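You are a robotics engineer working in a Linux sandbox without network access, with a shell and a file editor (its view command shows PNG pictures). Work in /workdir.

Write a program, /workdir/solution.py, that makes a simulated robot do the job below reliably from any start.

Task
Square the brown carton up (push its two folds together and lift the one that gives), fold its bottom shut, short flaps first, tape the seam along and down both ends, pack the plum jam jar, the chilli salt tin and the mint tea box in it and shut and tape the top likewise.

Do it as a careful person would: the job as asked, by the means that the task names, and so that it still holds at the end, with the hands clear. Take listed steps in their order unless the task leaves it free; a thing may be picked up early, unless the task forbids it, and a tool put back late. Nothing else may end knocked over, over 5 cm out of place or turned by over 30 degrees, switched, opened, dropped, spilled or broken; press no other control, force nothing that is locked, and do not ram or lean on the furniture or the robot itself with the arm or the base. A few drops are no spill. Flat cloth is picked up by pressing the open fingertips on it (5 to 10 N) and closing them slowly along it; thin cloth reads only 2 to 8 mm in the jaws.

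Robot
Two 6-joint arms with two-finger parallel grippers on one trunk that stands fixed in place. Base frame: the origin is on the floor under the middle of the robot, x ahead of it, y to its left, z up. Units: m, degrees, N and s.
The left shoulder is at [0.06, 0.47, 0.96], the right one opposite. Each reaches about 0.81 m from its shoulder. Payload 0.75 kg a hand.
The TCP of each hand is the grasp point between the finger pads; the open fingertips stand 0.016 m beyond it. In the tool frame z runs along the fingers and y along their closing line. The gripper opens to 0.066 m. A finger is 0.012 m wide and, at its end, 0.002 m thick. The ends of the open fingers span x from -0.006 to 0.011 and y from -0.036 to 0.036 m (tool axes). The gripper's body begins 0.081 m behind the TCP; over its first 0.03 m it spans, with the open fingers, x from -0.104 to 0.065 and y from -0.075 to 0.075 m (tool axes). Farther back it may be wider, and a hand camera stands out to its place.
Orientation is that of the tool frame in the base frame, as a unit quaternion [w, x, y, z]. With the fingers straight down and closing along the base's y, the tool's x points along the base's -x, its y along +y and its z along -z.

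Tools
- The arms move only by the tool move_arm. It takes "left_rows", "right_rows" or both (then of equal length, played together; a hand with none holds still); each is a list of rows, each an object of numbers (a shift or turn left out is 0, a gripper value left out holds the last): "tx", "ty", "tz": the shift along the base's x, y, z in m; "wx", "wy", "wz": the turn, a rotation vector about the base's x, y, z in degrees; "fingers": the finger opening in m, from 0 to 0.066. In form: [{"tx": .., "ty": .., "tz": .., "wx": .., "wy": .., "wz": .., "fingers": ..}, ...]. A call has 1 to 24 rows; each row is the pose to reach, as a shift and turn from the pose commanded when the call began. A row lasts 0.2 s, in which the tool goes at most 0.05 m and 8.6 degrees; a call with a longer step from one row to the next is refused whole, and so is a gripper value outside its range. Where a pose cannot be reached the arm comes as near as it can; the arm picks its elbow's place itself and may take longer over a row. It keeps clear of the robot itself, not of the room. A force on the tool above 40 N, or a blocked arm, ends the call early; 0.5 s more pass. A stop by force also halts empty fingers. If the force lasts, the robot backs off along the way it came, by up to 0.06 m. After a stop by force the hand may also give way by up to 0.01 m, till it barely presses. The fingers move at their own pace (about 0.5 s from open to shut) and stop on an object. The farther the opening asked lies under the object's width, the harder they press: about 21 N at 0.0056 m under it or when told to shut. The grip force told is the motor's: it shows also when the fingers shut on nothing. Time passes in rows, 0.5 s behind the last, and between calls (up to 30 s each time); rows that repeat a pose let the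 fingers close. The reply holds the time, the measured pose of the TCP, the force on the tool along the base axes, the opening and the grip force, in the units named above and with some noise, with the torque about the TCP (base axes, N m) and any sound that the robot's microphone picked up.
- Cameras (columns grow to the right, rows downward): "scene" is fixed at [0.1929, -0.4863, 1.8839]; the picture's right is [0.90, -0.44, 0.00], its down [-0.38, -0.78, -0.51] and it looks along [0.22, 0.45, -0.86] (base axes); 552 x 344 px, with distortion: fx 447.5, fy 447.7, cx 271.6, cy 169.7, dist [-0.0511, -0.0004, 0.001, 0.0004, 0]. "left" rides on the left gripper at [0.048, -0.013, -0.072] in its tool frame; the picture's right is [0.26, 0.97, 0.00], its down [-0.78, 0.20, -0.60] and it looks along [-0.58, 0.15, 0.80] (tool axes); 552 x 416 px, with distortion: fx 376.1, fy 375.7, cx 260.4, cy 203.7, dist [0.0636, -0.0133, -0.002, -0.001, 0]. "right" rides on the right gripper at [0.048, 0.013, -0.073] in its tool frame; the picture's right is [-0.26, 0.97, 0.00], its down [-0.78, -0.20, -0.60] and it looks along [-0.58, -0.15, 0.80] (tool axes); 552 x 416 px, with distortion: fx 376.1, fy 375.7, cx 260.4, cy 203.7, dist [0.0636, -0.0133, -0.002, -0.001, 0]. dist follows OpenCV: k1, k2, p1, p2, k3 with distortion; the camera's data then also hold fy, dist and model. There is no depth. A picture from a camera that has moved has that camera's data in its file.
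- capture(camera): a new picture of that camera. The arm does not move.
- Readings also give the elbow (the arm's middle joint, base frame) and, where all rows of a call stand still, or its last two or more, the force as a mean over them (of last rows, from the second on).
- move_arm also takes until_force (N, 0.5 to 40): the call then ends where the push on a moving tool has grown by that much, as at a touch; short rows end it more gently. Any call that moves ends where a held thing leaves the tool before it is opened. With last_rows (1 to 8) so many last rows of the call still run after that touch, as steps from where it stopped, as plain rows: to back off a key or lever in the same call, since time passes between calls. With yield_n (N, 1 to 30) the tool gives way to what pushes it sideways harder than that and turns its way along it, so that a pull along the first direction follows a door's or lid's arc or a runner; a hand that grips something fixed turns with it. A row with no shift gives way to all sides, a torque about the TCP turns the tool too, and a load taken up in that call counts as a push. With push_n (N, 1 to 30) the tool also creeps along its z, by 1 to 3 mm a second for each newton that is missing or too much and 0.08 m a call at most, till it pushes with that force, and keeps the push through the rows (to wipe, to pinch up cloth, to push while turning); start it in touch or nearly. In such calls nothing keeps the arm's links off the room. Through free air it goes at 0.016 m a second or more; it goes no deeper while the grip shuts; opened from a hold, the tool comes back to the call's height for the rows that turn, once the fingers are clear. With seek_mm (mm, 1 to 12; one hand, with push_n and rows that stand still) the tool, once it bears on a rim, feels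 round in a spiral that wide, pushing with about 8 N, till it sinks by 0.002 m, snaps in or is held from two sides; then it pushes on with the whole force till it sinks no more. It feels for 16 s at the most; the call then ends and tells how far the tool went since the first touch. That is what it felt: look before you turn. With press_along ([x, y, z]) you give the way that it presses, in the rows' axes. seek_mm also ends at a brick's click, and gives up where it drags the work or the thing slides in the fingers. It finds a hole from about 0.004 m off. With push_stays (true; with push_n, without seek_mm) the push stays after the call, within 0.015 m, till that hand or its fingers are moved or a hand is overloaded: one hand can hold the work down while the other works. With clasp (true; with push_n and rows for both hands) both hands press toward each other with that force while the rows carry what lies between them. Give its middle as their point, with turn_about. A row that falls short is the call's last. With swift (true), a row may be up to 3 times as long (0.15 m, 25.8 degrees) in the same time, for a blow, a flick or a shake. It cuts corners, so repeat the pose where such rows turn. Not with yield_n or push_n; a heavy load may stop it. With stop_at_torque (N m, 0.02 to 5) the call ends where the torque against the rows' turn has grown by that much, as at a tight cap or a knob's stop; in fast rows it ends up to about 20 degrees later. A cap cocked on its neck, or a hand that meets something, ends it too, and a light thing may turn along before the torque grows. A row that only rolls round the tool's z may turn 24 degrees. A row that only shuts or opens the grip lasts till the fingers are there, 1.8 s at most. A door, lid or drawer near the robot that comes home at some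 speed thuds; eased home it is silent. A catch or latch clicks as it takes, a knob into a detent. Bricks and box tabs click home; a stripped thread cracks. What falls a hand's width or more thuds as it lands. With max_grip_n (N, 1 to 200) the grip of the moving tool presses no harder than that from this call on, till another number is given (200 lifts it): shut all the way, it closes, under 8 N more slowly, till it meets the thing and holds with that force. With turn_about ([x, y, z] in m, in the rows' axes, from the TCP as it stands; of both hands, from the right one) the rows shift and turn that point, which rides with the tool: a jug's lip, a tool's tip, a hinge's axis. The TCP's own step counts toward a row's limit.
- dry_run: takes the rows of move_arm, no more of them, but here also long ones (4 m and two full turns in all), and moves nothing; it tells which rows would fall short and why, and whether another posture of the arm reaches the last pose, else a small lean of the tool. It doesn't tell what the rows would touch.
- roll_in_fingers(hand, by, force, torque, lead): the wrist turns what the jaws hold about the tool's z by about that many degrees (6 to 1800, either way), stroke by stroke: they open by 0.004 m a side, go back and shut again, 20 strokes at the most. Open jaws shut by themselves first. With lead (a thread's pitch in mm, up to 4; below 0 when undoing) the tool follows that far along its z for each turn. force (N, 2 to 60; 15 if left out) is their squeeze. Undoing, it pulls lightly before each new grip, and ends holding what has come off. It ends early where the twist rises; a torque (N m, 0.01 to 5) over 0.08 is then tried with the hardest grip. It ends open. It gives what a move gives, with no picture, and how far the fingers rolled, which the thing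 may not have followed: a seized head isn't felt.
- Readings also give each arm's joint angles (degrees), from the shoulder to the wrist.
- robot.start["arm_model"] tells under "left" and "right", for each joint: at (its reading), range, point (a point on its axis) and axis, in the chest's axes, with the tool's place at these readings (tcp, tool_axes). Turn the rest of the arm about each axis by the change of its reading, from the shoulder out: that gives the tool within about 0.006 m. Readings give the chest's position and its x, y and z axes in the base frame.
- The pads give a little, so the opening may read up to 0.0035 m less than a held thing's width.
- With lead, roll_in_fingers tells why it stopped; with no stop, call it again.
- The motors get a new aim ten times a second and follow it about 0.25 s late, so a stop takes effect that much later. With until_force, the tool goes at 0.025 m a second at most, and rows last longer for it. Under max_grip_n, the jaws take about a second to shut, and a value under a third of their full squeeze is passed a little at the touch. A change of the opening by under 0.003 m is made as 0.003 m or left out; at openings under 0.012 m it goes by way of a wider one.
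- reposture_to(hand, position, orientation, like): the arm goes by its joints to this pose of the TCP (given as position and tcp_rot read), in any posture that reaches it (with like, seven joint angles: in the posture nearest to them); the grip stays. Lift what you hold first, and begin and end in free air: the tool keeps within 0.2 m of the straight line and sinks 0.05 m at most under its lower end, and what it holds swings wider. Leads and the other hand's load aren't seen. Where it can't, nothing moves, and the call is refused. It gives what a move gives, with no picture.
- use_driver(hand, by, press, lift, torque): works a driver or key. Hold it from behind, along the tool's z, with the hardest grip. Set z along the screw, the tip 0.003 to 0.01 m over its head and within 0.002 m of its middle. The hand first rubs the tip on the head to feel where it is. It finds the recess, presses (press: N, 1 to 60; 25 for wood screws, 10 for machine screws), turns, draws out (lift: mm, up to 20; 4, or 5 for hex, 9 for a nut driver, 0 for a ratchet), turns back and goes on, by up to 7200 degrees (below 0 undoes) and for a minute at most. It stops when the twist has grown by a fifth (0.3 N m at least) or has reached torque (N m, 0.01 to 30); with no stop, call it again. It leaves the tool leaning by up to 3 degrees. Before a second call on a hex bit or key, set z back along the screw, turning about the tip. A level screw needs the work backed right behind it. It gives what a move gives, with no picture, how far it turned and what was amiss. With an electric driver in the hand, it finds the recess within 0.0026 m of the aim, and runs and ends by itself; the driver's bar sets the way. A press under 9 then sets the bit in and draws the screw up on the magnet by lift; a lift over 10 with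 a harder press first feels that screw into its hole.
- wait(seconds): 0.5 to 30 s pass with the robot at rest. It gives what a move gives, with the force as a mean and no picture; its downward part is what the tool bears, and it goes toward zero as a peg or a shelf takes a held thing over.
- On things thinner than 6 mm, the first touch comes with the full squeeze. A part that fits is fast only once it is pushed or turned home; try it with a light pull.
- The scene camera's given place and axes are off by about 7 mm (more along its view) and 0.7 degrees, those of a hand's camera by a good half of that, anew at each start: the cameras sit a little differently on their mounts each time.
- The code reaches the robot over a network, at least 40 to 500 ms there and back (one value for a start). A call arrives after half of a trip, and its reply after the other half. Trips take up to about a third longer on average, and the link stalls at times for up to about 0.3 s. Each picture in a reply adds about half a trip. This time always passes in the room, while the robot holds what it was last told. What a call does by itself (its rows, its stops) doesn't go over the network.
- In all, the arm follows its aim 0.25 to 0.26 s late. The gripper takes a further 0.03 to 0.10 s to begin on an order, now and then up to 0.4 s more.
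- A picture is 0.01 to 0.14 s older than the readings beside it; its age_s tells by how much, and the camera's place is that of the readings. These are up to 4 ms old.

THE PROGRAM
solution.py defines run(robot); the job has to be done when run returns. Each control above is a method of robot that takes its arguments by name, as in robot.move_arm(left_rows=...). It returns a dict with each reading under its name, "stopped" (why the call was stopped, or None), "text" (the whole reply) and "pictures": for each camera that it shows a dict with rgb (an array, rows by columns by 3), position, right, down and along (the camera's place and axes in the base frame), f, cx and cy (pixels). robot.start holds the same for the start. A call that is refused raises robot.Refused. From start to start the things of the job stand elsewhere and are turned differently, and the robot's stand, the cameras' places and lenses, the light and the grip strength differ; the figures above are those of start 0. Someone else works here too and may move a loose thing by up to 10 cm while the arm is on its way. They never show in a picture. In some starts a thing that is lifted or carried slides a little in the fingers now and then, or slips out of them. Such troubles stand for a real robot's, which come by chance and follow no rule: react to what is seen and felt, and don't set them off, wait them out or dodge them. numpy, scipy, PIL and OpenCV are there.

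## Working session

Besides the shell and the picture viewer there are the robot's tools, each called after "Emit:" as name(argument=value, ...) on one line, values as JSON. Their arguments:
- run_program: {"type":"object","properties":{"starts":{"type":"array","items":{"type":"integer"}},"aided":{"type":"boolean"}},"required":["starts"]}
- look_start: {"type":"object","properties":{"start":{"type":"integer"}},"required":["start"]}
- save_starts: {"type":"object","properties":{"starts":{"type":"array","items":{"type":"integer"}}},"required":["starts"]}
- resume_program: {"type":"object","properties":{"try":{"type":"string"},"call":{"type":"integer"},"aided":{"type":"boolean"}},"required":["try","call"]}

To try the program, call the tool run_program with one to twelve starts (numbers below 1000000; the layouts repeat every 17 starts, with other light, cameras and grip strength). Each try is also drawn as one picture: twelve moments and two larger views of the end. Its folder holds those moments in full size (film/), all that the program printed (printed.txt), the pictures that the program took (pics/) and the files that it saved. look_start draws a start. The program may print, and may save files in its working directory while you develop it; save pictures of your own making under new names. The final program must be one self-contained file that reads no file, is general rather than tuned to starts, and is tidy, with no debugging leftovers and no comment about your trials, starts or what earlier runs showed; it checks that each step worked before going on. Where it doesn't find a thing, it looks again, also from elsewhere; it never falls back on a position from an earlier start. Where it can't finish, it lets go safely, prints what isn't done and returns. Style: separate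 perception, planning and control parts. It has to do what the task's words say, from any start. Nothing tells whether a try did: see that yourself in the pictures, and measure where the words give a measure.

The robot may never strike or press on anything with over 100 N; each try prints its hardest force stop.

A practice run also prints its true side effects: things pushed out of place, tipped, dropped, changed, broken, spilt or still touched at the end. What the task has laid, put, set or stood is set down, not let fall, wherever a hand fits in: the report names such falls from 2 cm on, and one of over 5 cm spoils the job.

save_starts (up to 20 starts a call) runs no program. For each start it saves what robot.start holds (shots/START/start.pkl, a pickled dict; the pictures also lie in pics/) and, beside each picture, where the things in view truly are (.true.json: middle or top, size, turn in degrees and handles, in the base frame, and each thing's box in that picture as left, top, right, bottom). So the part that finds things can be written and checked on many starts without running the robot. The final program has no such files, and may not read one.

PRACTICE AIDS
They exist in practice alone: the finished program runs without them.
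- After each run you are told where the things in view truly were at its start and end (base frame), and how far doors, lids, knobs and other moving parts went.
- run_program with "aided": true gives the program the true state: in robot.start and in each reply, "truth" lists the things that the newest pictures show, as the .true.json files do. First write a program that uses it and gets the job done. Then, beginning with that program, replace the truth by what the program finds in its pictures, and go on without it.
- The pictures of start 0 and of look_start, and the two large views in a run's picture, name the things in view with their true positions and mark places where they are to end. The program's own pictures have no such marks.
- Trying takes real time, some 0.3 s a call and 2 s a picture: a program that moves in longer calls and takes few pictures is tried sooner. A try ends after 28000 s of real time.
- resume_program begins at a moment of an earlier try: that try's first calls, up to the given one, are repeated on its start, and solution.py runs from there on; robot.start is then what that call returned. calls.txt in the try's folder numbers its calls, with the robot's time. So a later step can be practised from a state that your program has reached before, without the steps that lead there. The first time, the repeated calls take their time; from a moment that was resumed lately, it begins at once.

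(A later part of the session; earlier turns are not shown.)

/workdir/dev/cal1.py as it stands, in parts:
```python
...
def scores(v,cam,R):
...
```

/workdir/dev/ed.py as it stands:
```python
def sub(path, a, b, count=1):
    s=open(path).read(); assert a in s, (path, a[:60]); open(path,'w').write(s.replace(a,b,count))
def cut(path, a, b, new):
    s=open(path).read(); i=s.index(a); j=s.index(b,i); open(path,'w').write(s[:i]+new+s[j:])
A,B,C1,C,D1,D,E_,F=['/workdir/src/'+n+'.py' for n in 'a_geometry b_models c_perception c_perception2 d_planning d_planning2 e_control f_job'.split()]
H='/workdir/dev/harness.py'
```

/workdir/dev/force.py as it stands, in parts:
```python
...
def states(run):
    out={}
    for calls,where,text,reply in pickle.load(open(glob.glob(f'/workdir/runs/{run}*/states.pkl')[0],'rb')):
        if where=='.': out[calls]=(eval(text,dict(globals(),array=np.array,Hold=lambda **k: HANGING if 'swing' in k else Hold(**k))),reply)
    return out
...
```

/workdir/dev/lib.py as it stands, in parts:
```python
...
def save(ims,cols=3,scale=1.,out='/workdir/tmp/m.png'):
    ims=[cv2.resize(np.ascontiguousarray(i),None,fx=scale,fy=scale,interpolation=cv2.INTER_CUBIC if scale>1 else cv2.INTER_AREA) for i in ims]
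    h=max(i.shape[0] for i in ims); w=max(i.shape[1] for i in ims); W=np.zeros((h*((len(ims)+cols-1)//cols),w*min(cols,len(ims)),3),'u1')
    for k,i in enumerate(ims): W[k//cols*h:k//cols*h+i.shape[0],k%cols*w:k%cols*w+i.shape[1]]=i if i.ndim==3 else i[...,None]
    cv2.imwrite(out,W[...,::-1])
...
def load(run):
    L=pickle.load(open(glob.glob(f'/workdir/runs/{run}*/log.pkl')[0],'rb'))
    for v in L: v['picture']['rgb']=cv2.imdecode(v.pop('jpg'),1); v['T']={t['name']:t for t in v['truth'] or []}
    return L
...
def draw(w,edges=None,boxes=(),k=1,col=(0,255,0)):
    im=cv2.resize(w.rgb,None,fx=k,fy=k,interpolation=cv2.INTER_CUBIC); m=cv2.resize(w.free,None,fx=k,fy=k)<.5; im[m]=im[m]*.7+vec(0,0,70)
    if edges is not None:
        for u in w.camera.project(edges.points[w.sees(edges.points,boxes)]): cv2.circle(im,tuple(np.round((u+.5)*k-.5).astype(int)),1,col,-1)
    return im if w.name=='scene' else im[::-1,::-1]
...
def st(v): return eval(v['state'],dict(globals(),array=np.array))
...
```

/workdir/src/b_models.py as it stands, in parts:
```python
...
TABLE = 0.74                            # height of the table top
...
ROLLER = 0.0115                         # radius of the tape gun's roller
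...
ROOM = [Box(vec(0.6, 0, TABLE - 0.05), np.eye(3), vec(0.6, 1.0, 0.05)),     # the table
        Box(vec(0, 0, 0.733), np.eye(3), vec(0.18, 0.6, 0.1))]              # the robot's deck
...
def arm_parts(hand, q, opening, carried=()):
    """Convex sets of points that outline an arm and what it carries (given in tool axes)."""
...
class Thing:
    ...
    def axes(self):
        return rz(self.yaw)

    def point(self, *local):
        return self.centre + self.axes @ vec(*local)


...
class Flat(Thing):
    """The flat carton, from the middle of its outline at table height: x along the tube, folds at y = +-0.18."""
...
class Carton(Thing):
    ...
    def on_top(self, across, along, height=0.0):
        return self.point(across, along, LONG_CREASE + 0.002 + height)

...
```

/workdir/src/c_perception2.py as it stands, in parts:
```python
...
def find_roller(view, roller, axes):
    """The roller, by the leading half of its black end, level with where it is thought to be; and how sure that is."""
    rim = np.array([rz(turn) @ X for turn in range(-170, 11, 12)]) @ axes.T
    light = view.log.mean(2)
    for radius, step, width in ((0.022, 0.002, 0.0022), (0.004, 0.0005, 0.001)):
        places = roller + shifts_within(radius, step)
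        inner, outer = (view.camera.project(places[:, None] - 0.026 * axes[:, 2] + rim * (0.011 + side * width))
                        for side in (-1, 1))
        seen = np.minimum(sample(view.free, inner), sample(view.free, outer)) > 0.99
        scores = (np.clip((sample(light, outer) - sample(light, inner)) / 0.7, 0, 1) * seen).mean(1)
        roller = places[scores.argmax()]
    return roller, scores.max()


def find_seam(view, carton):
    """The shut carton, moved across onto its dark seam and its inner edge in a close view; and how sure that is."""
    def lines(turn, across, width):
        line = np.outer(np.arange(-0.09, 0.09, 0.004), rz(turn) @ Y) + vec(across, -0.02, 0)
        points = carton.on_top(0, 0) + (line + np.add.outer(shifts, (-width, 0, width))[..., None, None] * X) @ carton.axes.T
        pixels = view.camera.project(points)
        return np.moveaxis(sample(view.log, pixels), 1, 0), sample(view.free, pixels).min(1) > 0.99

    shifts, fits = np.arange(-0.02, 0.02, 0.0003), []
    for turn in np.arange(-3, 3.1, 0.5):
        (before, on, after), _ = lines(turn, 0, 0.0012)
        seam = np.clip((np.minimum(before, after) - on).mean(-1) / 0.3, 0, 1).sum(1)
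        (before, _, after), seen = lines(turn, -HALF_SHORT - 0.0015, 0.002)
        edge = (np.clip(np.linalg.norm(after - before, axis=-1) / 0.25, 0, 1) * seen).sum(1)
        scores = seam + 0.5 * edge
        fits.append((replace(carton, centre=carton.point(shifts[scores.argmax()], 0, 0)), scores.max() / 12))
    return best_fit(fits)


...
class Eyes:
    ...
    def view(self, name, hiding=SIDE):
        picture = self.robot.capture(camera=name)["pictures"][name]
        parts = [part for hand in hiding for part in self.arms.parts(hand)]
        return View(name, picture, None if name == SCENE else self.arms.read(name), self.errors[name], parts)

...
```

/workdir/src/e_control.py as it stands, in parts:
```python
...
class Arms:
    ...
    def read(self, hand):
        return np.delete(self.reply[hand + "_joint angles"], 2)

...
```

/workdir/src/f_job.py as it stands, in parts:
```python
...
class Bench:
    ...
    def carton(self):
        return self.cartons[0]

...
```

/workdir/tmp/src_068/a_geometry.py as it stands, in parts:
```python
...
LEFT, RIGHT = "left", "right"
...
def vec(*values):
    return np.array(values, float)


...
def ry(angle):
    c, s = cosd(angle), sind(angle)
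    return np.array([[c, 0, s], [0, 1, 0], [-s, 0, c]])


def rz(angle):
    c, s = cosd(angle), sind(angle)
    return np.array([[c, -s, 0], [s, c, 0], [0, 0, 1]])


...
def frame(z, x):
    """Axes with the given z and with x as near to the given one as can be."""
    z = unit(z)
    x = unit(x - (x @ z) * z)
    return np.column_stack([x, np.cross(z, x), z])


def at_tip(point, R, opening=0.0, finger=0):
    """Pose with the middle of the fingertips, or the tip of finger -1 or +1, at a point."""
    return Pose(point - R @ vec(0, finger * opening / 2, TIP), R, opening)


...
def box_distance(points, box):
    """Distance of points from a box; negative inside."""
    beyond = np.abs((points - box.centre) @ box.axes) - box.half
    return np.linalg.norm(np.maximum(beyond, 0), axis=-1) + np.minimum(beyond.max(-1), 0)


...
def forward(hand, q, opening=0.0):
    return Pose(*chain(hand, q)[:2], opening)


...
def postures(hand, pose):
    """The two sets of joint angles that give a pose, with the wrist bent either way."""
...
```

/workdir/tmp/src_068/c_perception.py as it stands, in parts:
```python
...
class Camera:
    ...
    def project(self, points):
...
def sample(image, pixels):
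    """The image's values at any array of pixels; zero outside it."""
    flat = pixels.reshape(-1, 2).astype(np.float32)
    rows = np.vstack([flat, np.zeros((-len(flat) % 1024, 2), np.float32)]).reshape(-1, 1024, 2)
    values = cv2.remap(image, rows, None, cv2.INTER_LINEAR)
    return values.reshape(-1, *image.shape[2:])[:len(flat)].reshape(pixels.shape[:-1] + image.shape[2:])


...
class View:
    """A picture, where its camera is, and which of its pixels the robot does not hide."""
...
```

Emit:
run_program(starts=[9,0,4,7], aided=true)

```text
start 9: the program ran to its end; ended at 335 s after 170 calls; force stops 0; side effects: carton front bottom is still touched; tape gun is still touched; carton back bottom is still touched; picture: runs/074_start9/film.png
truly, at the start (base frame, m): brown carton middle [0.415, 0.07, 0.742], turned -90.0 degrees; plum jam jar middle [0.583, -0.303, 0.775], turned 97.0 degrees; brown carton inside top [0.372, 0.07, 0.818], turned -90.0 degrees; chilli salt tin middle [0.494, -0.313, 0.77], turned 97.0 degrees; mint tea box middle [0.404, -0.324, 0.777], turned 97.0 degrees; brown carton left bottom flap middle [0.332, 0.1, 0.748], turned to 0.0 degrees (shut 90.0, open 0.0); brown carton front bottom flap middle [0.328, 0.07, 0.742], turned to 0.0 degrees (shut 90.0, open 0.0); brown carton left wall middle [0.415, 0.1, 0.748], turned to 2.0 degrees (shut 90.0, open 0.0); pantry tray middle [0.494, -0.313, 0.746], turned 97.0 degrees; brown carton right wall middle [0.414, -0.11, 0.744], turned to 2.0 degrees (shut 90.0, open 0.0); brown carton left top flap middle [0.497, 0.1, 0.748], turned to 0.0 degrees (shut 90.0, open 0.0); brown carton front top flap middle [0.501, 0.07, 0.742], turned to 0.0 degrees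 (shut 90.0, open 0.0); brown carton back wall middle [0.414, -0.08, 0.751], turned to 178.0 degrees (shut 90.0, open 0.0); brown carton back bottom flap middle [0.328, -0.08, 0.751], turned to 0.0 degrees (shut 90.0, open 0.0); brown carton back top flap middle [0.501, -0.08, 0.751], turned to 0.0 degrees (shut 90.0, open 0.0); red tape gun middle [0.456, 0.35, 0.769], turned 0.0 degrees
truly, at the end (base frame, m): brown carton middle [0.33, 0.102, 0.864], turned -136.0 degrees; plum jam jar middle [0.583, -0.303, 0.775], turned 97.0 degrees; brown carton inside top [0.383, 0.046, 0.906], turned -136.0 degrees; chilli salt tin middle [0.494, -0.313, 0.77], turned 97.0 degrees; mint tea box middle [0.404, -0.324, 0.777], turned 97.0 degrees; brown carton front bottom flap middle [0.356, 0.074, 0.912], turned to 90.3 degrees (shut 90.0, open 0.0); brown carton back bottom flap middle [0.405, 0.014, 0.914], turned to 86.9 degrees (shut 90.0, open 0.0); brown carton right bottom flap middle [0.332, -0.005, 0.906], turned to 93.3 degrees (shut 90.0, open 0.0); brown carton left bottom flap middle [0.429, 0.093, 0.908], turned to 90.0 degrees (shut 90.0, open 0.0); red tape gun middle [0.271, 0.009, 1.067], turned 167.0 degrees; brown carton right wall middle [0.303, -0.03, 0.864], turned to 87.4 degrees (shut 90.0, open 0.0); brown carton left wall middle [0.458, 0.118, 0.864], turned to 87.4 degrees (shut 90.0, open 0.0); brown carton front top flap middle [0.33, 0.101, 0.778], turned to 1.3 degrees (shut 90.0, open 0.0); brown carton right top flap middle [0.303, -0.03, 0.782], turned to -0.0 degrees (shut 90.0, open 0.0); brown carton left top flap middle [0.458, 0.118, 0.782], turned to 0.0 degrees (shut 90.0, open 0.0); pantry tray middle [0.494, -0.313, 0.746],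 turned 97.0 degrees
truly, parts that move: brown carton left bottom flap turns from 90 (shut) to 0 (open) degrees: 0 at the start, -0.3 to 149.2 on the way, 90 at the end; brown carton front bottom flap turns from 90 (shut) to 0 (open) degrees: 0 at the start, 0 to 90.3 on the way, 90.3 at the end; brown carton left wall turns from 90 (shut) to 0 (open) degrees: 2 at the start, 2 to 135 on the way, 87.4 at the end; brown carton right wall turns from 90 (shut) to 0 (open) degrees: 2 at the start, 2 to 92.4 on the way, 87.4 at the end; brown carton left top flap turns from 90 (shut) to 0 (open) degrees: 0 at the start, 0 to 0 on the way, 0 at the end; brown carton front top flap turns from 90 (shut) to 0 (open) degrees: 0 at the start, -0.4 to 2.7 on the way, 1.3 at the end; brown carton back wall turns from 90 (shut) to 0 (open) degrees: 178 at the start, 45 to 178 on the way, 92.6 at the end; brown carton back bottom flap turns from 90 (shut) to 0 (open) degrees: 0 at the start, 0 to 86.9 on the way, 86.9 at the end
EXC run/CODE/close_bottom/close/aim_roller Trouble('the roller is not to be seen by the seam')

start 0: the program ran to its end; ended at 286 s after 172 calls; force stops 0; side effects: carton front bottom is still touched; tape gun is still touched; carton back bottom is still touched; picture: runs/074_start0/film.png
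truly, at the start (base frame, m): brown carton middle [0.465, 0.12, 0.742], turned -90.0 degrees; plum jam jar middle [0.482, -0.24, 0.775], turned -94.0 degrees; brown carton inside top [0.422, 0.12, 0.818], turned -90.0 degrees; chilli salt tin middle [0.572, -0.246, 0.77], turned -94.0 degrees; mint tea box middle [0.662, -0.252, 0.777], turned -94.0 degrees; brown carton left bottom flap middle [0.382, 0.15, 0.748], turned to 0.0 degrees (shut 90.0, open 0.0); brown carton front bottom flap middle [0.378, 0.12, 0.742], turned to 0.0 degrees (shut 90.0, open 0.0); brown carton back bottom flap middle [0.378, -0.03, 0.751], turned to 0.0 degrees (shut 90.0, open 0.0); brown carton left wall middle [0.465, 0.15, 0.748], turned to 2.0 degrees (shut 90.0, open 0.0); brown carton back wall middle [0.464, -0.03, 0.751], turned to 178.0 degrees (shut 90.0, open 0.0); brown carton left top flap middle [0.547, 0.15, 0.748], turned to 0.0 degrees (shut 90.0, open 0.0); brown carton front top flap middle [0.551, 0.12, 0.742], turned to 0.0 degrees (shut 90.0, open 0.0); brown carton back top flap middle [0.551, -0.03, 0.751], turned to 0.0 degrees (shut 90.0, open 0.0); red tape gun middle [0.506, 0.4, 0.769], turned 0.0 degrees; tea towel middle [0.584, -0.501, 0.752], its own corners [[0.441, -0.362, 0.741], [0.46, -0.605, 0.741], [0.712, -0.628, 0.741], [0.709, -0.395, 0.741]], 48% lying open
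truly, at the end (base frame, m): brown carton middle [0.325, 0.103, 0.864], turned -135.0 degrees; plum jam jar middle [0.482, -0.24, 0.775], turned -94.0 degrees; chilli salt tin middle [0.572, -0.246, 0.77], turned -94.0 degrees; mint tea box middle [0.662, -0.252, 0.777], turned -94.0 degrees; brown carton front bottom flap middle [0.352, 0.076, 0.912], turned to 90.4 degrees (shut 90.0, open 0.0); brown carton back bottom flap middle [0.402, 0.017, 0.914], turned to 87.0 degrees (shut 90.0, open 0.0); brown carton right bottom flap middle [0.33, -0.003, 0.906], turned to 93.3 degrees (shut 90.0, open 0.0); brown carton left bottom flap middle [0.424, 0.097, 0.906], turned to 93.1 degrees (shut 90.0, open 0.0); red tape gun middle [0.274, 0.007, 1.067], turned -46.0 degrees; brown carton back wall middle [0.429, -0.01, 0.864], turned to 92.6 degrees (shut 90.0, open 0.0); brown carton right wall middle [0.302, -0.029, 0.864], turned to 87.4 degrees (shut 90.0, open 0.0); brown carton front top flap middle [0.325, 0.103, 0.778], turned to 0.8 degrees (shut 90.0, open 0.0); brown carton right top flap middle [0.301, -0.029, 0.781], turned to -0.6 degrees (shut 90.0, open 0.0); brown carton back top flap middle [0.429, -0.009, 0.778], turned to 1.2 degrees (shut 90.0, open 0.0); pantry tray middle [0.572, -0.246, 0.746], turned -94.0 degrees
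truly, parts that move: brown carton left bottom flap turns from 90 (shut) to 0 (open) degrees: 0 at the start, -1.2 to 155.5 on the way, 93.1 at the end; brown carton front bottom flap turns from 90 (shut) to 0 (open) degrees: 0 at the start, 0 to 90.4 on the way, 90.4 at the end; brown carton back bottom flap turns from 90 (shut) to 0 (open) degrees: 0 at the start, 0 to 87 on the way, 87 at the end; brown carton left wall turns from 90 (shut) to 0 (open) degrees: 2 at the start, 2 to 135 on the way, 87.4 at the end; brown carton back wall turns from 90 (shut) to 0 (open) degrees: 178 at the start, 45 to 178 on the way, 92.6 at the end; brown carton left top flap turns from 90 (shut) to 0 (open) degrees: 0 at the start, 0 to 0.5 on the way, 0.5 at the end; brown carton front top flap turns from 90 (shut) to 0 (open) degrees: 0 at the start, 0 to 2.9 on the way, 0.8 at the end; brown carton back top flap turns from 90 (shut) to 0 (open) degrees: 0 at the start, 0 to 3.8 on the way, 1.2 at the end
EXC run/CODE/close_bottom/close/aim_roller Trouble('the roller is not to be seen by the seam')

start 4: the program ran to its end; ended at 302 s after 193 calls; force stops 0; side effects: carton front bottom is still touched; tape gun is still touched; carton back bottom is still touched; picture: runs/074_start4/film.png
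truly, at the start (base frame, m): brown carton middle [0.393, 0.054, 0.742], turned -87.0 degrees; plum jam jar middle [0.55, -0.265, 0.775], turned 103.0 degrees; brown carton inside top [0.351, 0.051, 0.818], turned -87.0 degrees; chilli salt tin middle [0.463, -0.285, 0.77], turned 103.0 degrees; mint tea box middle [0.375, -0.305, 0.777], turned 103.0 degrees; pantry tray middle [0.463, -0.285, 0.746], turned 103.0 degrees; brown carton left bottom flap middle [0.309, 0.079, 0.748], turned to 0.0 degrees (shut 90.0, open 0.0); brown carton front bottom flap middle [0.306, 0.049, 0.742], turned to 0.0 degrees (shut 90.0, open 0.0); brown carton left wall middle [0.391, 0.084, 0.748], turned to 2.0 degrees (shut 90.0, open 0.0); tea towel middle [0.534, -0.551, 0.752], its own corners [[0.391, -0.412, 0.741], [0.41, -0.655, 0.741], [0.662, -0.678, 0.741], [0.659, -0.445, 0.741]], 48% lying open; brown carton right wall middle [0.403, -0.126, 0.744], turned to 2.0 degrees (shut 90.0, open 0.0); brown carton back bottom flap middle [0.315, -0.101, 0.751], turned to 0.0 degrees (shut 90.0, open 0.0); brown carton right top flap middle [0.485, -0.121, 0.744], turned to -0.0 degrees (shut 90.0, open 0.0); brown carton left top flap middle [0.473, 0.089, 0.748], turned to 0.0 degrees (shut 90.0, open 0.0); brown carton back wall middle [0.401, -0.096, 0.751], turned to 178.0 degrees (shut 90.0, open 0.0); brown carton front top flap middle [0.479, 0.059, 0.742], turned to 0.0 degrees (shut 90.0, open 0.0)
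truly, at the end (base frame, m): brown carton middle [0.329, 0.103, 0.864], turned -137.0 degrees; plum jam jar middle [0.55, -0.265, 0.775], turned 103.0 degrees; chilli salt tin middle [0.463, -0.285, 0.77], turned 103.0 degrees; mint tea box middle [0.375, -0.305, 0.777], turned 103.0 degrees; brown carton front bottom flap middle [0.355, 0.075, 0.912], turned to 90.3 degrees (shut 90.0, open 0.0); brown carton back bottom flap middle [0.403, 0.014, 0.914], turned to 87.0 degrees (shut 90.0, open 0.0); brown carton right bottom flap middle [0.33, -0.004, 0.906], turned to 92.9 degrees (shut 90.0, open 0.0); red tape gun middle [0.261, 0.024, 1.044], turned 134.0 degrees; brown carton left bottom flap middle [0.428, 0.092, 0.908], turned to 90.0 degrees (shut 90.0, open 0.0); brown carton right wall middle [0.301, -0.029, 0.864], turned to 87.4 degrees (shut 90.0, open 0.0); brown carton left wall middle [0.457, 0.117, 0.864], turned to 87.4 degrees (shut 90.0, open 0.0); brown carton right top flap middle [0.301, -0.028, 0.782], turned to -0.0 degrees (shut 90.0, open 0.0); pantry tray middle [0.463, -0.285, 0.746], turned 103.0 degrees
truly, parts that move: brown carton left bottom flap turns from 90 (shut) to 0 (open) degrees: 0 at the start, 0 to 147.3 on the way, 90 at the end; brown carton front bottom flap turns from 90 (shut) to 0 (open) degrees: 0 at the start, 0 to 90.3 on the way, 90.3 at the end; brown carton left wall turns from 90 (shut) to 0 (open) degrees: 2 at the start, 2 to 134.6 on the way, 87.4 at the end; brown carton right wall turns from 90 (shut) to 0 (open) degrees: 2 at the start, 2 to 91.7 on the way, 87.4 at the end; brown carton back bottom flap turns from 90 (shut) to 0 (open) degrees: 0 at the start, 0 to 87 on the way, 87 at the end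; brown carton right top flap turns from 90 (shut) to 0 (open) degrees: -0 at the start, -0 to -0 on the way, -0 at the end; brown carton left top flap turns from 90 (shut) to 0 (open) degrees: 0 at the start, 0 to 0 on the way, 0 at the end; brown carton back wall turns from 90 (shut) to 0 (open) degrees: 178 at the start, 45.4 to 178 on the way, 92.6 at the end
EXC run/CODE/close_bottom/close/aim_roller Trouble('the roller is not to be seen by the seam')

start 7: the program ran to its end; ended at 148 s after 78 calls; force stops 0; side effects: none; picture: runs/074_start7/film.png
truly, at the start (base frame, m): plum jam jar middle [0.253, -0.251, 0.775], turned -114.0 degrees; brown carton inside top [0.348, 0.046, 0.818], turned -9.0 degrees; chilli salt tin middle [0.335, -0.288, 0.77], turned -114.0 degrees; mint tea box middle [0.418, -0.324, 0.777], turned -114.0 degrees; brown carton left wall middle [0.325, 0.092, 0.748], turned to 2.0 degrees (shut 90.0, open 0.0); brown carton left top flap middle [0.338, 0.173, 0.748], turned to 0.0 degrees (shut 90.0, open 0.0); brown carton left bottom flap middle [0.312, 0.01, 0.748], turned to 0.0 degrees (shut 90.0, open 0.0); brown carton front top flap middle [0.368, 0.172, 0.742], turned to 0.0 degrees (shut 90.0, open 0.0); brown carton front bottom flap middle [0.342, 0.002, 0.742], turned to 0.0 degrees (shut 90.0, open 0.0); brown carton back wall middle [0.503, 0.064, 0.751], turned to 178.0 degrees (shut 90.0, open 0.0); pantry tray middle [0.335, -0.288, 0.746], turned -114.0 degrees; brown carton back top flap middle [0.516, 0.149, 0.751], turned to 0.0 degrees (shut 90.0, open 0.0); brown carton back bottom flap middle [0.49, -0.021, 0.751], turned to 0.0 degrees (shut 90.0, open 0.0); brown carton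 right bottom flap middle [0.52, -0.022, 0.744], turned to -0.0 degrees (shut 90.0, open 0.0); red tape gun middle [0.331, 0.375, 0.769], turned 23.0 degrees; tea towel middle [0.434, -0.551, 0.752], its own corners [[0.291, -0.412, 0.741], [0.31, -0.655, 0.741], [0.562, -0.678, 0.741], [0.559, -0.445, 0.741]], 48% lying open
truly, at the end (base frame, m): plum jam jar middle [0.253, -0.251, 0.775], turned -114.0 degrees; brown carton inside top [0.426, 0.129, 0.818], turned -87.0 degrees; chilli salt tin middle [0.335, -0.288, 0.77], turned -114.0 degrees; mint tea box middle [0.418, -0.324, 0.777], turned -114.0 degrees; brown carton front bottom flap middle [0.381, 0.127, 0.742], turned to 0.0 degrees (shut 90.0, open 0.0); brown carton left bottom flap middle [0.384, 0.157, 0.748], turned to 0.0 degrees (shut 90.0, open 0.0); brown carton right wall middle [0.476, -0.049, 0.744], turned to 2.0 degrees (shut 90.0, open 0.0); brown carton right bottom flap middle [0.393, -0.053, 0.744], turned to -0.1 degrees (shut 90.0, open 0.0); brown carton back wall middle [0.474, -0.019, 0.751], turned to 178.0 degrees (shut 90.0, open 0.0); brown carton back bottom flap middle [0.388, -0.023, 0.751], turned to 0.5 degrees (shut 90.0, open 0.0); brown carton right top flap middle [0.558, -0.045, 0.744], turned to -0.0 degrees (shut 90.0, open 0.0); brown carton left wall middle [0.466, 0.161, 0.748], turned to 2.0 degrees (shut 90.0, open 0.0); brown carton back top flap middle [0.561, -0.015, 0.751], turned to 0.0 degrees (shut 90.0, open 0.0); pantry tray middle [0.335, -0.288, 0.746], turned -114.0 degrees; brown carton left top flap middle [0.549, 0.165, 0.748], turned to 0.3 degrees (shut 90.0, open 0.0); brown carton front top flap middle [0.554, 0.135, 0.742], turned to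 0.0 degrees (shut 90.0, open 0.0)
truly, parts that move: brown carton left wall turns from 90 (shut) to 0 (open) degrees: 2 at the start, 2 to 2 on the way, 2 at the end; brown carton left top flap turns from 90 (shut) to 0 (open) degrees: 0 at the start, 0 to 0.4 on the way, 0.3 at the end; brown carton left bottom flap turns from 90 (shut) to 0 (open) degrees: 0 at the start, 0 to 0 on the way, 0 at the end; brown carton front top flap turns from 90 (shut) to 0 (open) degrees: 0 at the start, 0 to 0 on the way, 0 at the end; brown carton front bottom flap turns from 90 (shut) to 0 (open) degrees: 0 at the start, 0 to 0 on the way, 0 at the end; brown carton back wall turns from 90 (shut) to 0 (open) degrees: 178 at the start, 178 to 178 on the way, 178 at the end; brown carton back top flap turns from 90 (shut) to 0 (open) degrees: 0 at the start, 0 to 0 on the way, 0 at the end; brown carton back bottom flap turns from 90 (shut) to 0 (open) degrees: 0 at the start, 0 to 0.5 on the way, 0.5 at the end
EXC run/CODE/square_up/feel_table/follow/play/send/send Trouble('a move was cut short: out of reach')
```

```bash
cd /workdir; for s in 9 0 4; do echo == $s; awk '/aim_roller pic/{f=1} f' runs/074_start$s/dev.txt | grep -v "^>" | cut -c1-130 | head -12; done; grep -v "^>" runs/074_start7/dev.txt | cut -c1-260 | tail -22; grep BAD runs/074*/dev.txt | cut -c1-250
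```

```text
== 9
   163 aim_roller travel n21 L lack[-2 0 2] w21.8 roller [-64 70 83] TRUE [-92 75 84] lean -23 tilt 82 t6 -0.03 push[0 0 0]  
   164 aim_roller travel n8 L lack[0 0 0] w21.8 roller [-46 -75 50] TRUE [-50 -76 49] lean 0 tilt 90 t6 -0.06 push[0 0 0]  
   165 aim_roller roll n3 L lack[0 2 1] w21.8 roller [-44 -68 23] TRUE [-49 -70 21] lean 0 tilt 90 t6 -0.09 push[0 0 0]  
   166 aim_roller roll n3 L lack[4 1 -2] w21.8 roller [-46 -67 13] TRUE [-51 -67 11] lean 0 tilt 90 t6 -0.07 push[0 0 -6]  
   167 aim_roller roll n2 L lack[3 2 0] w21.8 roller [-45 -60 11] TRUE [-51 -60 11] lean 0 tilt 90 t6 -0.03 push[0 0 -6]  
  = find_roller [-8 4 0] 0.25
  = find_seam 4.0 0.89
   169 aim_roller roll n2 L lack[3 2 0] w21.8 roller [-45 -53 11] TRUE [-51 -53 11] lean 0 tilt 90 t6 -0.06 push[0 0 -6]  
  = find_roller [-8 5 0] 0.25
  = find_seam 3.7 0.84
TROUBLE aim_roller the roller is not to be seen by the seam
Trouble('the roller is not to be seen by the seam')
== 0
   165 aim_roller travel n21 L lack[-1 0 3] w21.8 roller [-35 145 78] TRUE [-68 150 81] lean -31 tilt 78 t6 0.05 push[0 0 0]  
   166 aim_roller travel n11 L lack[0 1 1] w21.8 roller [-45 -76 49] TRUE [-40 -77 48] lean 1 tilt 92 t6 -0.11 push[0 0 0]  
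   167 aim_roller roll n3 L lack[-0 2 2] w21.8 roller [-44 -68 22] TRUE [-40 -70 22] lean 0 tilt 91 t6 -0.10 push[0 0 0]  
   168 aim_roller roll n3 L lack[3 1 -0] w21.8 roller [-46 -65 12] TRUE [-42 -63 12] lean -0 tilt 91 t6 -0.09 push[0 0 -6]  
   169 aim_roller roll n1 L lack[3 3 0] w21.8 roller [-46 -60 11] TRUE [-42 -60 11] lean 0 tilt 91 t6 -0.09 push[0 0 -6]  
  = find_roller [-10 22 0] 0.14
  = find_seam 5.2 0.99
   171 aim_roller roll n2 L lack[4 2 -0] w21.8 roller [-47 -52 12] TRUE [-41 -51 11] lean -0 tilt 91 t6 -0.06 push[0 0 -6]  
  = find_roller [-20 -9 0] 0.21
  = find_seam 6.4 0.91
TROUBLE aim_roller the roller is not to be seen by the seam
Trouble('the roller is not to be seen by the seam')
== 4
   186 aim_roller travel n21 L lack[-1 2 3] w21.6 roller [-58 119 131] TRUE [-168 136 153] lean -30 tilt 65 t6 0.05 push[0 0 0] | 
   187 aim_roller travel n10 L lack[3 2 1] w21.6 roller [-46 -79 49] TRUE [-131 -84 59] lean 2 tilt 61 t6 -0.04 push[0 0 0]  
   188 aim_roller roll n3 L lack[-0 2 2] w21.6 roller [-44 -67 23] TRUE [-131 -74 33] lean 2 tilt 61 t6 -0.03 push[0 0 0]  
   189 aim_roller roll n3 L lack[1 2 13] w21.6 roller [-50 -63 -1] TRUE [-133 -71 10] lean 3 tilt 60 t6 -0.13 push[0 0 -6]  
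   190 aim_roller roll n3 L lack[0 2 13] w21.6 roller [-50 -57 -1] TRUE [-135 -65 -2] lean 3 tilt 60 t6 0.01 push[0 0 -6]  
  = find_roller [-7 21 0] 0.03
  = find_seam 5.2 1.30
   192 aim_roller roll n3 L lack[-0 1 12] w21.6 roller [-49 -48 0] TRUE [-133 -56 -14] lean 3 tilt 60 t6 -0.02 push[0 0 -6]  
  = find_roller [-14 15 0] 0.03
  = find_seam 6.4 1.30
TROUBLE aim_roller the roller is not to be seen by the seam
Trouble('the roller is not to be seen by the seam')
   51 lay_out follow n2 L lack[1 1 -1] F[0 -0 1] w0 R lack[3 -4 -3] F[-1 0 1] w0   
   52 lay_out follow n2 L lack[3 -1 -0] F[-4 4 13] w0 R lack[4 -3 -1] F[-4 -5 6] w0   
   53 lay_out follow n12 L lack[2 1 -0] F[-5 4 9] w0 R lack[-8 3 -1] F[5 4 1] w0  | [411 56 740] 41.3 
   54 lay_out shift n2 L lack[0 1 1] F[2 -2 -1] w0 R lack[-1 1 1] F[3 3 -2] w0  | [410 55 740] 40.5 
   55 lay_out shift n2 L lack[1 1 2] F[-0 0 -1] w0 R lack[-2 1 2] F[0 -0 -1] w0   
  = carton pics 24.. shares [0.85, 0.15] cpu 0.6 found [409 57 740] 41.5 true [410 55 740] 40.5 
   59 approach travel n6 L lack[-1 -1 0] F[3 -3 -2] w0 R lack[0 1 -1] F[-4 -4 1] w0   
  = carton pics 27.. shares [0.93] cpu 0.3 found [409 57 740] 41.2 true [410 55 740] 40.5 
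   63 lay_out follow n2 L lack[1 -0 -0] F[1 -0 1] w0 R lack[-1 1 -2] F[0 1 1] w0   
   64 lay_out follow n2 L lack[2 -2 1] F[-0 3 11] w0 R lack[1 2 -1] F[-2 -3 8] w0   
   65 lay_out follow n18 L lack[4 1 1] F[-6 3 6] w0 R lack[-1 2 -1] F[-4 -6 6] w0  | [471 56 740] 2.9 
   66 lay_out shift n2 L lack[2 0 2] F[1 -1 -2] w0 R lack[-1 2 1] F[1 0 -3] w0  | [470 56 740] 2.3 
   67 lay_out shift n2 L lack[1 -0 0] F[-0 -1 -2] w0 R lack[-1 0 -0] F[1 1 -2] w0   
  = carton pics 30.. shares [0.87, 0.17] cpu 0.6 found [471 58 740] 3.0 true [470 56 740] 2.3 
   71 approach travel n20 L lack[2 0 2] F[0 -1 1] w0 R lack[1 -1 0] F[2 2 -1] w51   
  = carton pics 33.. shares [0.89] cpu 0.3 found [471 58 740] 2.9 true [470 56 740] 2.3 
   75 feel_table follow n2 L lack[3 0 1] F[-0 2 1] w0 R lack[-0 -1 -2] F[1 1 2] w51   
   76 feel_table settle n1 L lack[-1 1 -1] F[-1 -0 -2] w0 R lack[1 -1 2] F[-4 -2 0] w51   
   77 feel_table settle n1 L lack[-1 -0 -1] F[1 -3 -2] w0 R lack[-1 0 1] F[3 3 -1] w51   
   78 feel_table follow n3 L lack[0 0 0] F[-0 1 2] w0 R lack[0 0 0] F[-1 0 4] w51   !left hand out of reach, approached as far as the arm can: row 2 (row 2: the arm would meet the robot's body; short by 0.006 m and 0.0 degrees)
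TROUBLE feel_table a move was cut short: out of reach
Trouble('a move was cut short: out of reach')
```

```bash
cd /workdir; cat > tmp/t.py <<'E'
exec(open('/workdir/dev/lib.py').read())
ims=[]
for s in (9,0,4):
    L=load(f'074_start{s}'); ims+=[v['picture']['rgb'][::-1,::-1] for v in L if 'see_roller' in v['where']][-1:]
L=load('070'); ims+=[v['picture']['rgb'][::-1,::-1] for v in L if 'see_roller' in v['where']][:1]
save(ims,2,.9)
E
python tmp/t.py
```

```text
(no output)
```

View /workdir/tmp/m.png

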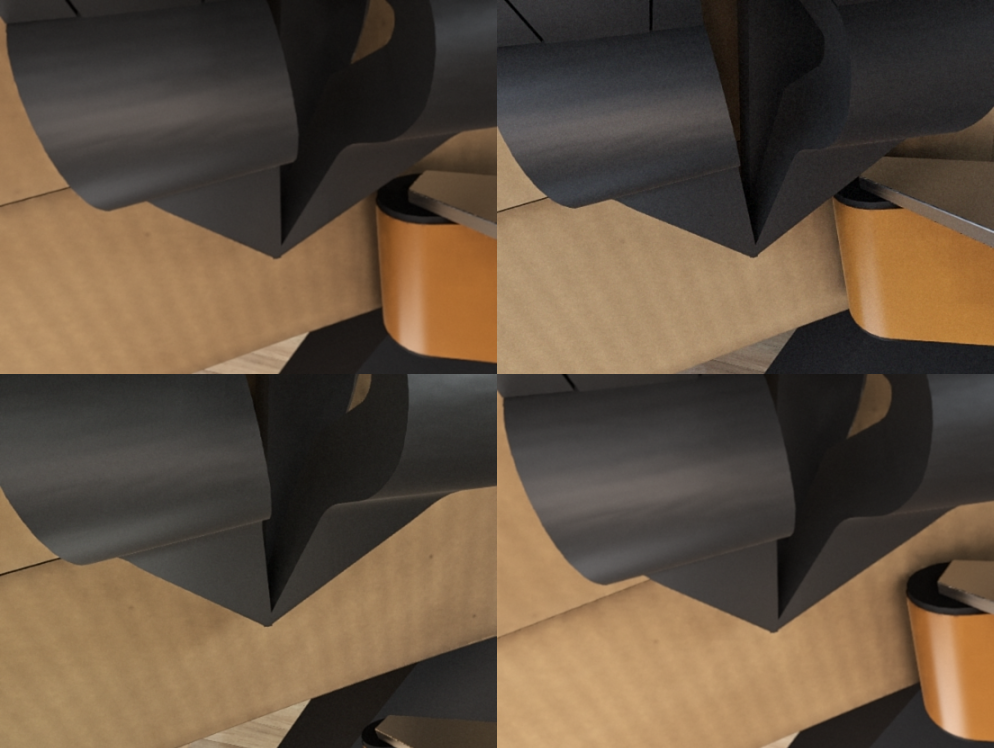

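```bash
cd /workdir; grep -n "sure" src/e_control.py src/f_job.py | cut -c1-140; grep -h "out of reach" runs/*/dev.txt runs/*/printed.txt 2>/dev/null | sed 's/.*\(left\|right\) hand out/out/' | cut -c1-200 | sort | uniq | head -8; cat > tmp/t.py <<'E'
exec(open('/workdir/dev/lib.py').read())
for s in (9,0,4):
    S=pickle.load(open(f'/workdir/runs/074_start{s}/states.pkl','rb'))
    print(s,[ (x[0],round(x[3]['left_grip_force'],1),round(x[3]['left_gripper_width'],4)) for x in S if x[1]=='.' and .015<x[3]['left_gripper_width']<.03][:6])
names=['f1','f2','rail','cam','outrig','bracket','wrist','fore','upper']
for x in (.47,.48):
  for lean in (45,42,38):
    for yaw in (-5,0,5):
        flat=Flat(vec(x,.058,TABLE),yaw)
        p=at_tip(flat.point(-0.1195 - .018, 0.085, -.005), flat.axes @ ry(-lean) @ frame(-Z, Y)); q=postures(LEFT,p)[0]
        d=sorted((round(box_distance(P,ROOM[1]).min()*1000),n) for P,n in zip(arm_parts(LEFT,q,0),names))[:2]; t=sorted((round(box_distance(P,ROOM[0]).min()*1000),n) for P,n in zip(arm_parts(LEFT,q,0)[2:],names[2:]))[:1]
        print(x,lean,yaw,d,t,q.round())
E
python tmp/t.py; for s in 9 0 4; do awk '/take_gun pic/{f=1} /aim_roller pic/{f=0} f' runs/074_start$s/dev.txt | cut -c1-110 | tail -8; done
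```

```text
src/e_control.py:33:    sure: bool = False                  # whether that pose is known exactly
src/e_control.py:126:                arm.goal, arm.push, arm.sure = self.joints(hand), 0 * Z, False
src/e_control.py:166:        self.arm[hand] = replace(arm, sent=sent, sure=not self.reply["stopped"])
src/f_job.py:400:        carton, sure = find_seam(view, self.carton)
src/f_job.py:401:        if min(share, sure) < SURE:
EXC run/CODE/square_up/feel_table/follow/play/send/send Trouble('a move was cut short: out of reach')
TROUBLE feel_table a move was cut short: out of reach
Trouble('a move was cut short: out of reach')
out of reach, approached as far as the arm can: row 1 (row 1: the arm would meet the robot's body; short by 0.004 m and 0.0 degrees)"]
out of reach, approached as far as the arm can: row 1 (row 1: the arm would meet the robot's body; short by 0.005 m and 1.0 degrees)"]
out of reach, approached as far as the arm can: row 2 (row 2: the arm would meet the robot's body; short by 0.006 m and 0.0 degrees)
out of reach, approached as far as the arm can: row 3 (row 3: the arm would meet the robot's body; short by 0.004 m and 0.0 degrees)"]
out of reach, approached as far as the arm can: row 4 (row 4: the arm is stretched; short by 0.012 m and 1.0 degrees)
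9 [(160, 21.2, 0.0218), (161, 20.9, 0.022), (162, 21.3, 0.0218), (163, 20.8, 0.0218), (164, 21.0, 0.0218), (165, 20.9, 0.0218)]
0 [(162, 21.8, 0.0218), (163, 21.1, 0.0218), (164, 20.2, 0.0218), (165, 20.8, 0.0218), (166, 20.6, 0.0218), (167, 21.0, 0.0218)]
4 [(56, 33.1, 0.0216), (57, 33.0, 0.0216), (58, 33.3, 0.0216), (59, 32.7, 0.0216), (60, 32.8, 0.0216), (61, 33.5, 0.0216)]
0.47 45 -5 [(11, 'wrist'), (20, 'outrig')] [(6, 'rail')] [ 67.  36. 124. -96.  39.  61.]
0.47 45 0 [(7, 'wrist'), (15, 'rail')] [(6, 'rail')] [ 70.  37. 119. -85.  42.  56.]
0.47 45 5 [(3, 'wrist'), (7, 'rail')] [(6, 'rail')] [ 72.  39. 114. -76.  45.  52.]
0.47 42 -5 [(20, 'wrist'), (24, 'rail')] [(13, 'rail')] [ 66.  34. 123. -92.  36.  56.]
0.47 42 0 [(17, 'rail'), (17, 'wrist')] [(13, 'rail')] [ 69.  36. 119. -82.  39.  51.]
0.47 42 5 [(9, 'rail'), (9, 'wrist')] [(13, 'rail')] [ 71.  38. 114. -72.  43.  48.]
0.47 38 -5 [(26, 'rail'), (33, 'wrist')] [(21, 'rail')] [ 64.  33. 123. -86.  32.  48.]
0.47 38 0 [(20, 'rail'), (28, 'wrist')] [(21, 'rail')] [ 67.  35. 118. -76.  36.  45.]
0.47 38 5 [(11, 'rail'), (21, 'wrist')] [(21, 'rail')] [ 69.  36. 114. -68.  40.  42.]
0.48 45 -5 [(18, 'wrist'), (30, 'outrig')] [(6, 'rail')] [ 65.  36. 123. -97.  38.  60.]
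0.48 45 0 [(14, 'wrist'), (25, 'rail')] [(6, 'rail')] [ 68.  37. 119. -86.  41.  55.]
0.48 45 5 [(8, 'wrist'), (17, 'rail')] [(6, 'rail')] [ 71.  39. 113. -76.  45.  51.]
0.48 42 -5 [(28, 'wrist'), (34, 'rail')] [(13, 'rail')] [ 64.  35. 122. -93.  35.  55.]
0.48 42 0 [(23, 'wrist'), (27, 'rail')] [(13, 'rail')] [ 67.  36. 118. -82.  38.  50.]
0.48 42 5 [(17, 'wrist'), (19, 'rail')] [(13, 'rail')] [ 69.  38. 113. -73.  42.  47.]
0.48 38 -5 [(36, 'rail'), (40, 'wrist')] [(21, 'rail')] [ 62.  34. 121. -86.  31.  47.]
0.48 38 0 [(30, 'rail'), (36, 'wrist')] [(21, 'rail')] [ 65.  35. 118. -76.  35.  43.]
0.48 38 5 [(21, 'rail'), (29, 'wrist')] [(21, 'rail')] [ 68.  37. 113. -68.  39.  41.]
   155 take_gun settle n1 L lack[-2 -0 -2] F[0 0 -2] w51   
   156 take_gun move n4 L lack[1 -0 1] F[-2 -0 1] w51   
   157 take_gun settle n1 L lack[-2 0 -0] F[-3 0 2] w51   
   158 take_gun settle n1 L lack[-1 1 -2] F[2 -1 -2] w51   
   159 take_gun settle n1 L lack[0 -2 1] F[-1 -1 -0] w51   
   160 take_gun grip n1 L lack[1 -2 1] F[1 -1 4] w22   
   161 take_gun shift n10 L lack[1 -1 0] F[-1 -1 -6] w22   
   162 take_gun shift n6 L lack[1 -1 2] F[-0 -1 -6] w22   
   157 take_gun move n3 L lack[0 -0 -0] F[0 -0 1] w50  | [378 47 864] -45.0 bot 3 [93 93 90 87] 
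   158 take_gun move n4 L lack[2 -1 2] F[0 1 0] w50   
   159 take_gun settle n1 L lack[-2 1 -2] F[0 0 -2] w50   
   160 take_gun settle n1 L lack[1 -1 2] F[0 -0 0] w50   
   161 take_gun settle n1 L lack[-0 -0 -1] F[2 -1 -2] w50   
   162 take_gun grip n1 L lack[-1 0 -2] F[2 0 1] w22   
   163 take_gun shift n10 L lack[-2 1 -3] F[1 0 -5] w22   
   164 take_gun shift n6 L lack[0 2 -1] F[1 -2 -7] w22   
   178 take_gun move n3 L lack[1 -0 1] F[0 1 1] w50  | [379 45 864] -47.0 bot 3 [90 93 90 87] 
   179 take_gun move n4 L lack[2 -0 2] F[0 0 2] w50   
   180 take_gun settle n1 L lack[-2 -1 -2] F[1 0 -0] w50   
   181 take_gun settle n1 L lack[1 1 3] F[-2 1 2] w50   
   182 take_gun settle n1 L lack[-2 1 -3] F[-1 -0 -1] w50   
   183 take_gun grip n1 L lack[-4 -1 -4] F[0 -1 0] w22   
   184 take_gun shift n10 L lack[-1 0 -1] F[-0 -0 -7] w22   
   185 take_gun shift n6 L lack[0 1 -1] F[-1 -0 -6] w22   
```

```bash
cd /workdir; cat > tmp/t.py <<'E'
exec(open('/workdir/dev/lib.py').read())
for f in sorted(glob.glob('/workdir/runs/0[67]*/states.pkl')):
    S=pickle.load(open(f,'rb')); g=[max(x[3]['left_grip_force'] for x in S),max(x[3]['right_grip_force'] for x in S)] if S else None
    if '074' in f or '063' in f: print(f[14:27],g)
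L=load('074_start9'); v=[v for v in L if 'see_roller' in v['where']][0]; d,arms,E=st(v); r=v['reply']; q=np.delete(r['right_joint angles'],2)
w=View('right',v['picture'],q,E['right'],arm_parts(RIGHT,q+E['right'][6:12],0.)); c=d['cartons'][0]
dist=cv2.distanceTransform(np.pad(w.free,1).astype('u1'),cv2.DIST_L2,3)[1:-1,1:-1]
ax=c.axes@np.column_stack([-Z,-Y,-X]); rim=np.array([rz(t)@X for t in range(-170,11,12)])@ax.T
print('along', np.arange(-.05,-.091,-.005))
for ac in np.arange(-.035,-.076,-.005):
    print(round(ac,3),[ (round(float(sample(dist,w.camera.project(c.on_top(ac,al,ROLLER)-.026*ax[:,2]+rim*.013)).min()))) for al in np.arange(-.05,-.091,-.005)])
im=draw(w); save([im])
E
python tmp/t.py
```

```text
063_start0/st [21.6, 16.7]
063_start4/st [33.7, 24.2]
063_start7/st [0.0, 0.1]
063_start9/st [21.0, 16.8]
074_start0/st [21.8, 21.4]
074_start4/st [33.5, 33.3]
074_start7/st [18.1, 18.0]
074_start9/st [21.5, 21.4]
along [-0.05  -0.055 -0.06  -0.065 -0.07  -0.075 -0.08  -0.085 -0.09 ]
-0.035 [0, 0, 0, 0, 0, 0, 0, 0, 0]
-0.04 [0, 0, 0, 0, 0, 0, 0, 0, 0]
-0.045 [0, 0, 0, 0, 0, 0, 0, 0, 0]
-0.05 [0, 0, 0, 0, 0, 0, 0, 0, 0]
-0.055 [0, 0, 0, 0, 0, 0, 0, 0, 0]
-0.06 [0, 0, 0, 0, 0, 0, 0, 0, 0]
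-0.065 [0, 0, 0, 0, 0, 0, 0, 0, 0]
-0.07 [6, 8, 10, 6, 0, 0, 0, 0, 0]
-0.075 [19, 21, 23, 8, 0, 0, 0, 0, 0]Traceback (most recent call last):
  File "/workdir/tmp/t.py", line 12, in <module>
    im=draw(w); save([im])
  File "<string>", line 35, in draw
AttributeError: 'View' object has no attribute 'rgb'
```

```bash
cd /workdir; cat > tmp/t.py <<'E'
exec(open('/workdir/dev/lib.py').read())
ims=[]
for run,k in (('074_start9',0),('074_start9',1),('074_start0',0),('074_start0',1),('074_start4',0),('070',0)):
    L=load(run); v=[v for v in L if 'see_roller' in v['where']][k]; d,arms,E=st(v); r=v['reply']; q=np.delete(r['right_joint angles'],2)
    w=View('right',v['picture'],q,E['right'],arm_parts(RIGHT,q+E['right'][6:12],0.)); c=d['cartons'][0]; w.rgb=v['picture']['rgb']
    ql=np.delete(r['left_joint angles'],2)+E['left'][6:12]; P=forward(LEFT,ql); ro=P.p+arms[LEFT].base+P.R@d['hold'].roller; ac,al,_=(ro-c.on_top(0,0))@c.axes; ax=P.R@d['hold'].axes
    im=draw(w)[::-1,::-1].copy(); w.free[:]=1
    f,s=find_roller(w,c.on_top(ac,al,ROLLER),ax); print(run,np.round([ac,al],3),np.round((f-c.on_top(0,0))@c.axes,4),round(s,2))
    rim=np.array([rz(t)@X for t in range(-170,11,12)])@ax.T
    for u in w.camera.project(f-.026*ax[:,2]+rim*.011): cv2.circle(im,tuple(u.round().astype(int)),2,(0,255,0),-1)
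    ims.append(im[::-1,::-1][100:,250:])
save(ims,3,1.)
E
python tmp/t.py
```

```text
074_start9 [-0.045 -0.06 ] [-0.049 -0.058  0.011] 0.88
074_start9 [-0.045 -0.053] [-0.05  -0.052  0.011] 0.89
074_start0 [-0.046 -0.06 ] [-0.045 -0.057  0.011] 0.94
074_start0 [-0.047 -0.052] [-0.047 -0.051  0.011] 0.73
074_start4 [-0.049 -0.057] [-0.031 -0.067  0.011] 0.21
070 [-0.045 -0.062] [-0.053 -0.061  0.011] 0.91
```

View /workdir/tmp/m.png

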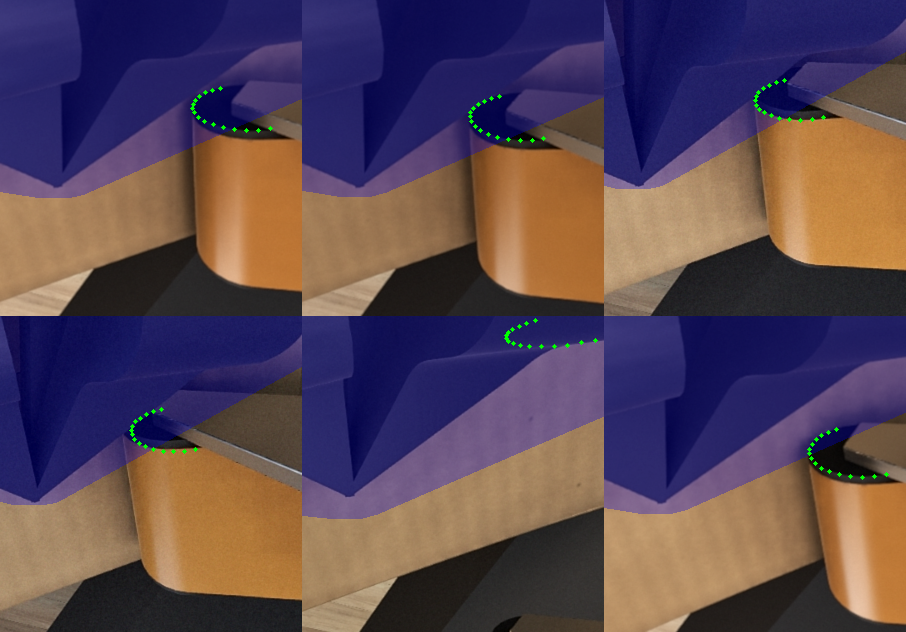

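```bash
cd /workdir; cat > tmp/e.py <<'E'
exec(open('/workdir/dev/ed.py').read())
sub(C,'''        seen = np.minimum(sample(view.free, inner), sample(view.free, outer)) > 0.99
''','''        seen = sample(light, inner) > 1
''')
sub(C,'''        fits.append((replace(carton, centre=carton.point(shifts[scores.argmax()], 0, 0)), scores.max() / 12))''',
'''        middle = carton.point(*vec(shifts[scores.argmax()], -0.02, 0) + rz(turn) @ Y * 0.02)
        fits.append((replace(carton, centre=middle, yaw=carton.yaw + turn), scores.max() / 12))''')
sub(C,'for turn in np.arange(-3, 3.1, 0.5):','for turn in np.arange(-6, 6.1, 0.5):')
E
python tmp/e.py; cat > tmp/t.py <<'E'
exec(open('/workdir/dev/lib.py').read())
ims=[]
for run,k,true in (('074_start9',0,-51),('074_start9',1,-51),('074_start0',0,-42),('074_start0',1,-41),('074_start4',0,0),('070',0,-57)):
    L=load(run); v=[v for v in L if 'see_roller' in v['where']][k]; d,arms,E=st(v); r=v['reply']; q=np.delete(r['right_joint angles'],2)
    w=View('right',v['picture'],q,E['right'],arm_parts(RIGHT,q+E['right'][6:12],0.)); c=d['cartons'][0]; w.rgb=v['picture']['rgb']
    ql=np.delete(r['left_joint angles'],2)+E['left'][6:12]; P=forward(LEFT,ql); ro=P.p+arms[LEFT].base+P.R@d['hold'].roller; ac,al,_=(ro-c.on_top(0,0))@c.axes; ax=P.R@d['hold'].axes
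    f,s=find_roller(w,c.on_top(ac,al,ROLLER),ax); c2,s2=find_seam(w,c); print(run,true,np.round((f-c2.on_top(0,0))@c2.axes,4),round(s,2),round(c2.yaw-c.yaw,1),round(s2,2),c.shear)
    im=w.rgb.copy()
    for u in w.camera.project(np.array([c2.on_top(a,b) for a in (0,-.0785) for b in np.arange(-.1,.1,.01)])): cv2.circle(im,tuple(u.round().astype(int)),2,(0,255,0),-1)
    ims.append(im[::-1,::-1][150:])
save(ims[::2]+ims[-1:],2,.9)
E
python tmp/t.py
```

```text
074_start9 -51 [-0.057 -0.053  0.011] 0.88 5.0 0.94 1.9059310973484296
074_start9 -51 [-0.056 -0.048  0.011] 0.89 4.0 0.9 1.9059310973484296
074_start0 -42 [-0.049 -0.058  0.011] 0.94 -2.0 0.99 2.5150007344900174
074_start0 -41 [-0.053 -0.048  0.011] 0.73 3.5 0.99 2.5150007344900174
074_start4 0 [-0.034 -0.069  0.011] 0.21 -2.5 1.3 2.773982445317662
070 -57 [-0.058 -0.059  0.011] 0.91 2.5 0.77 2.1507667142391886
```

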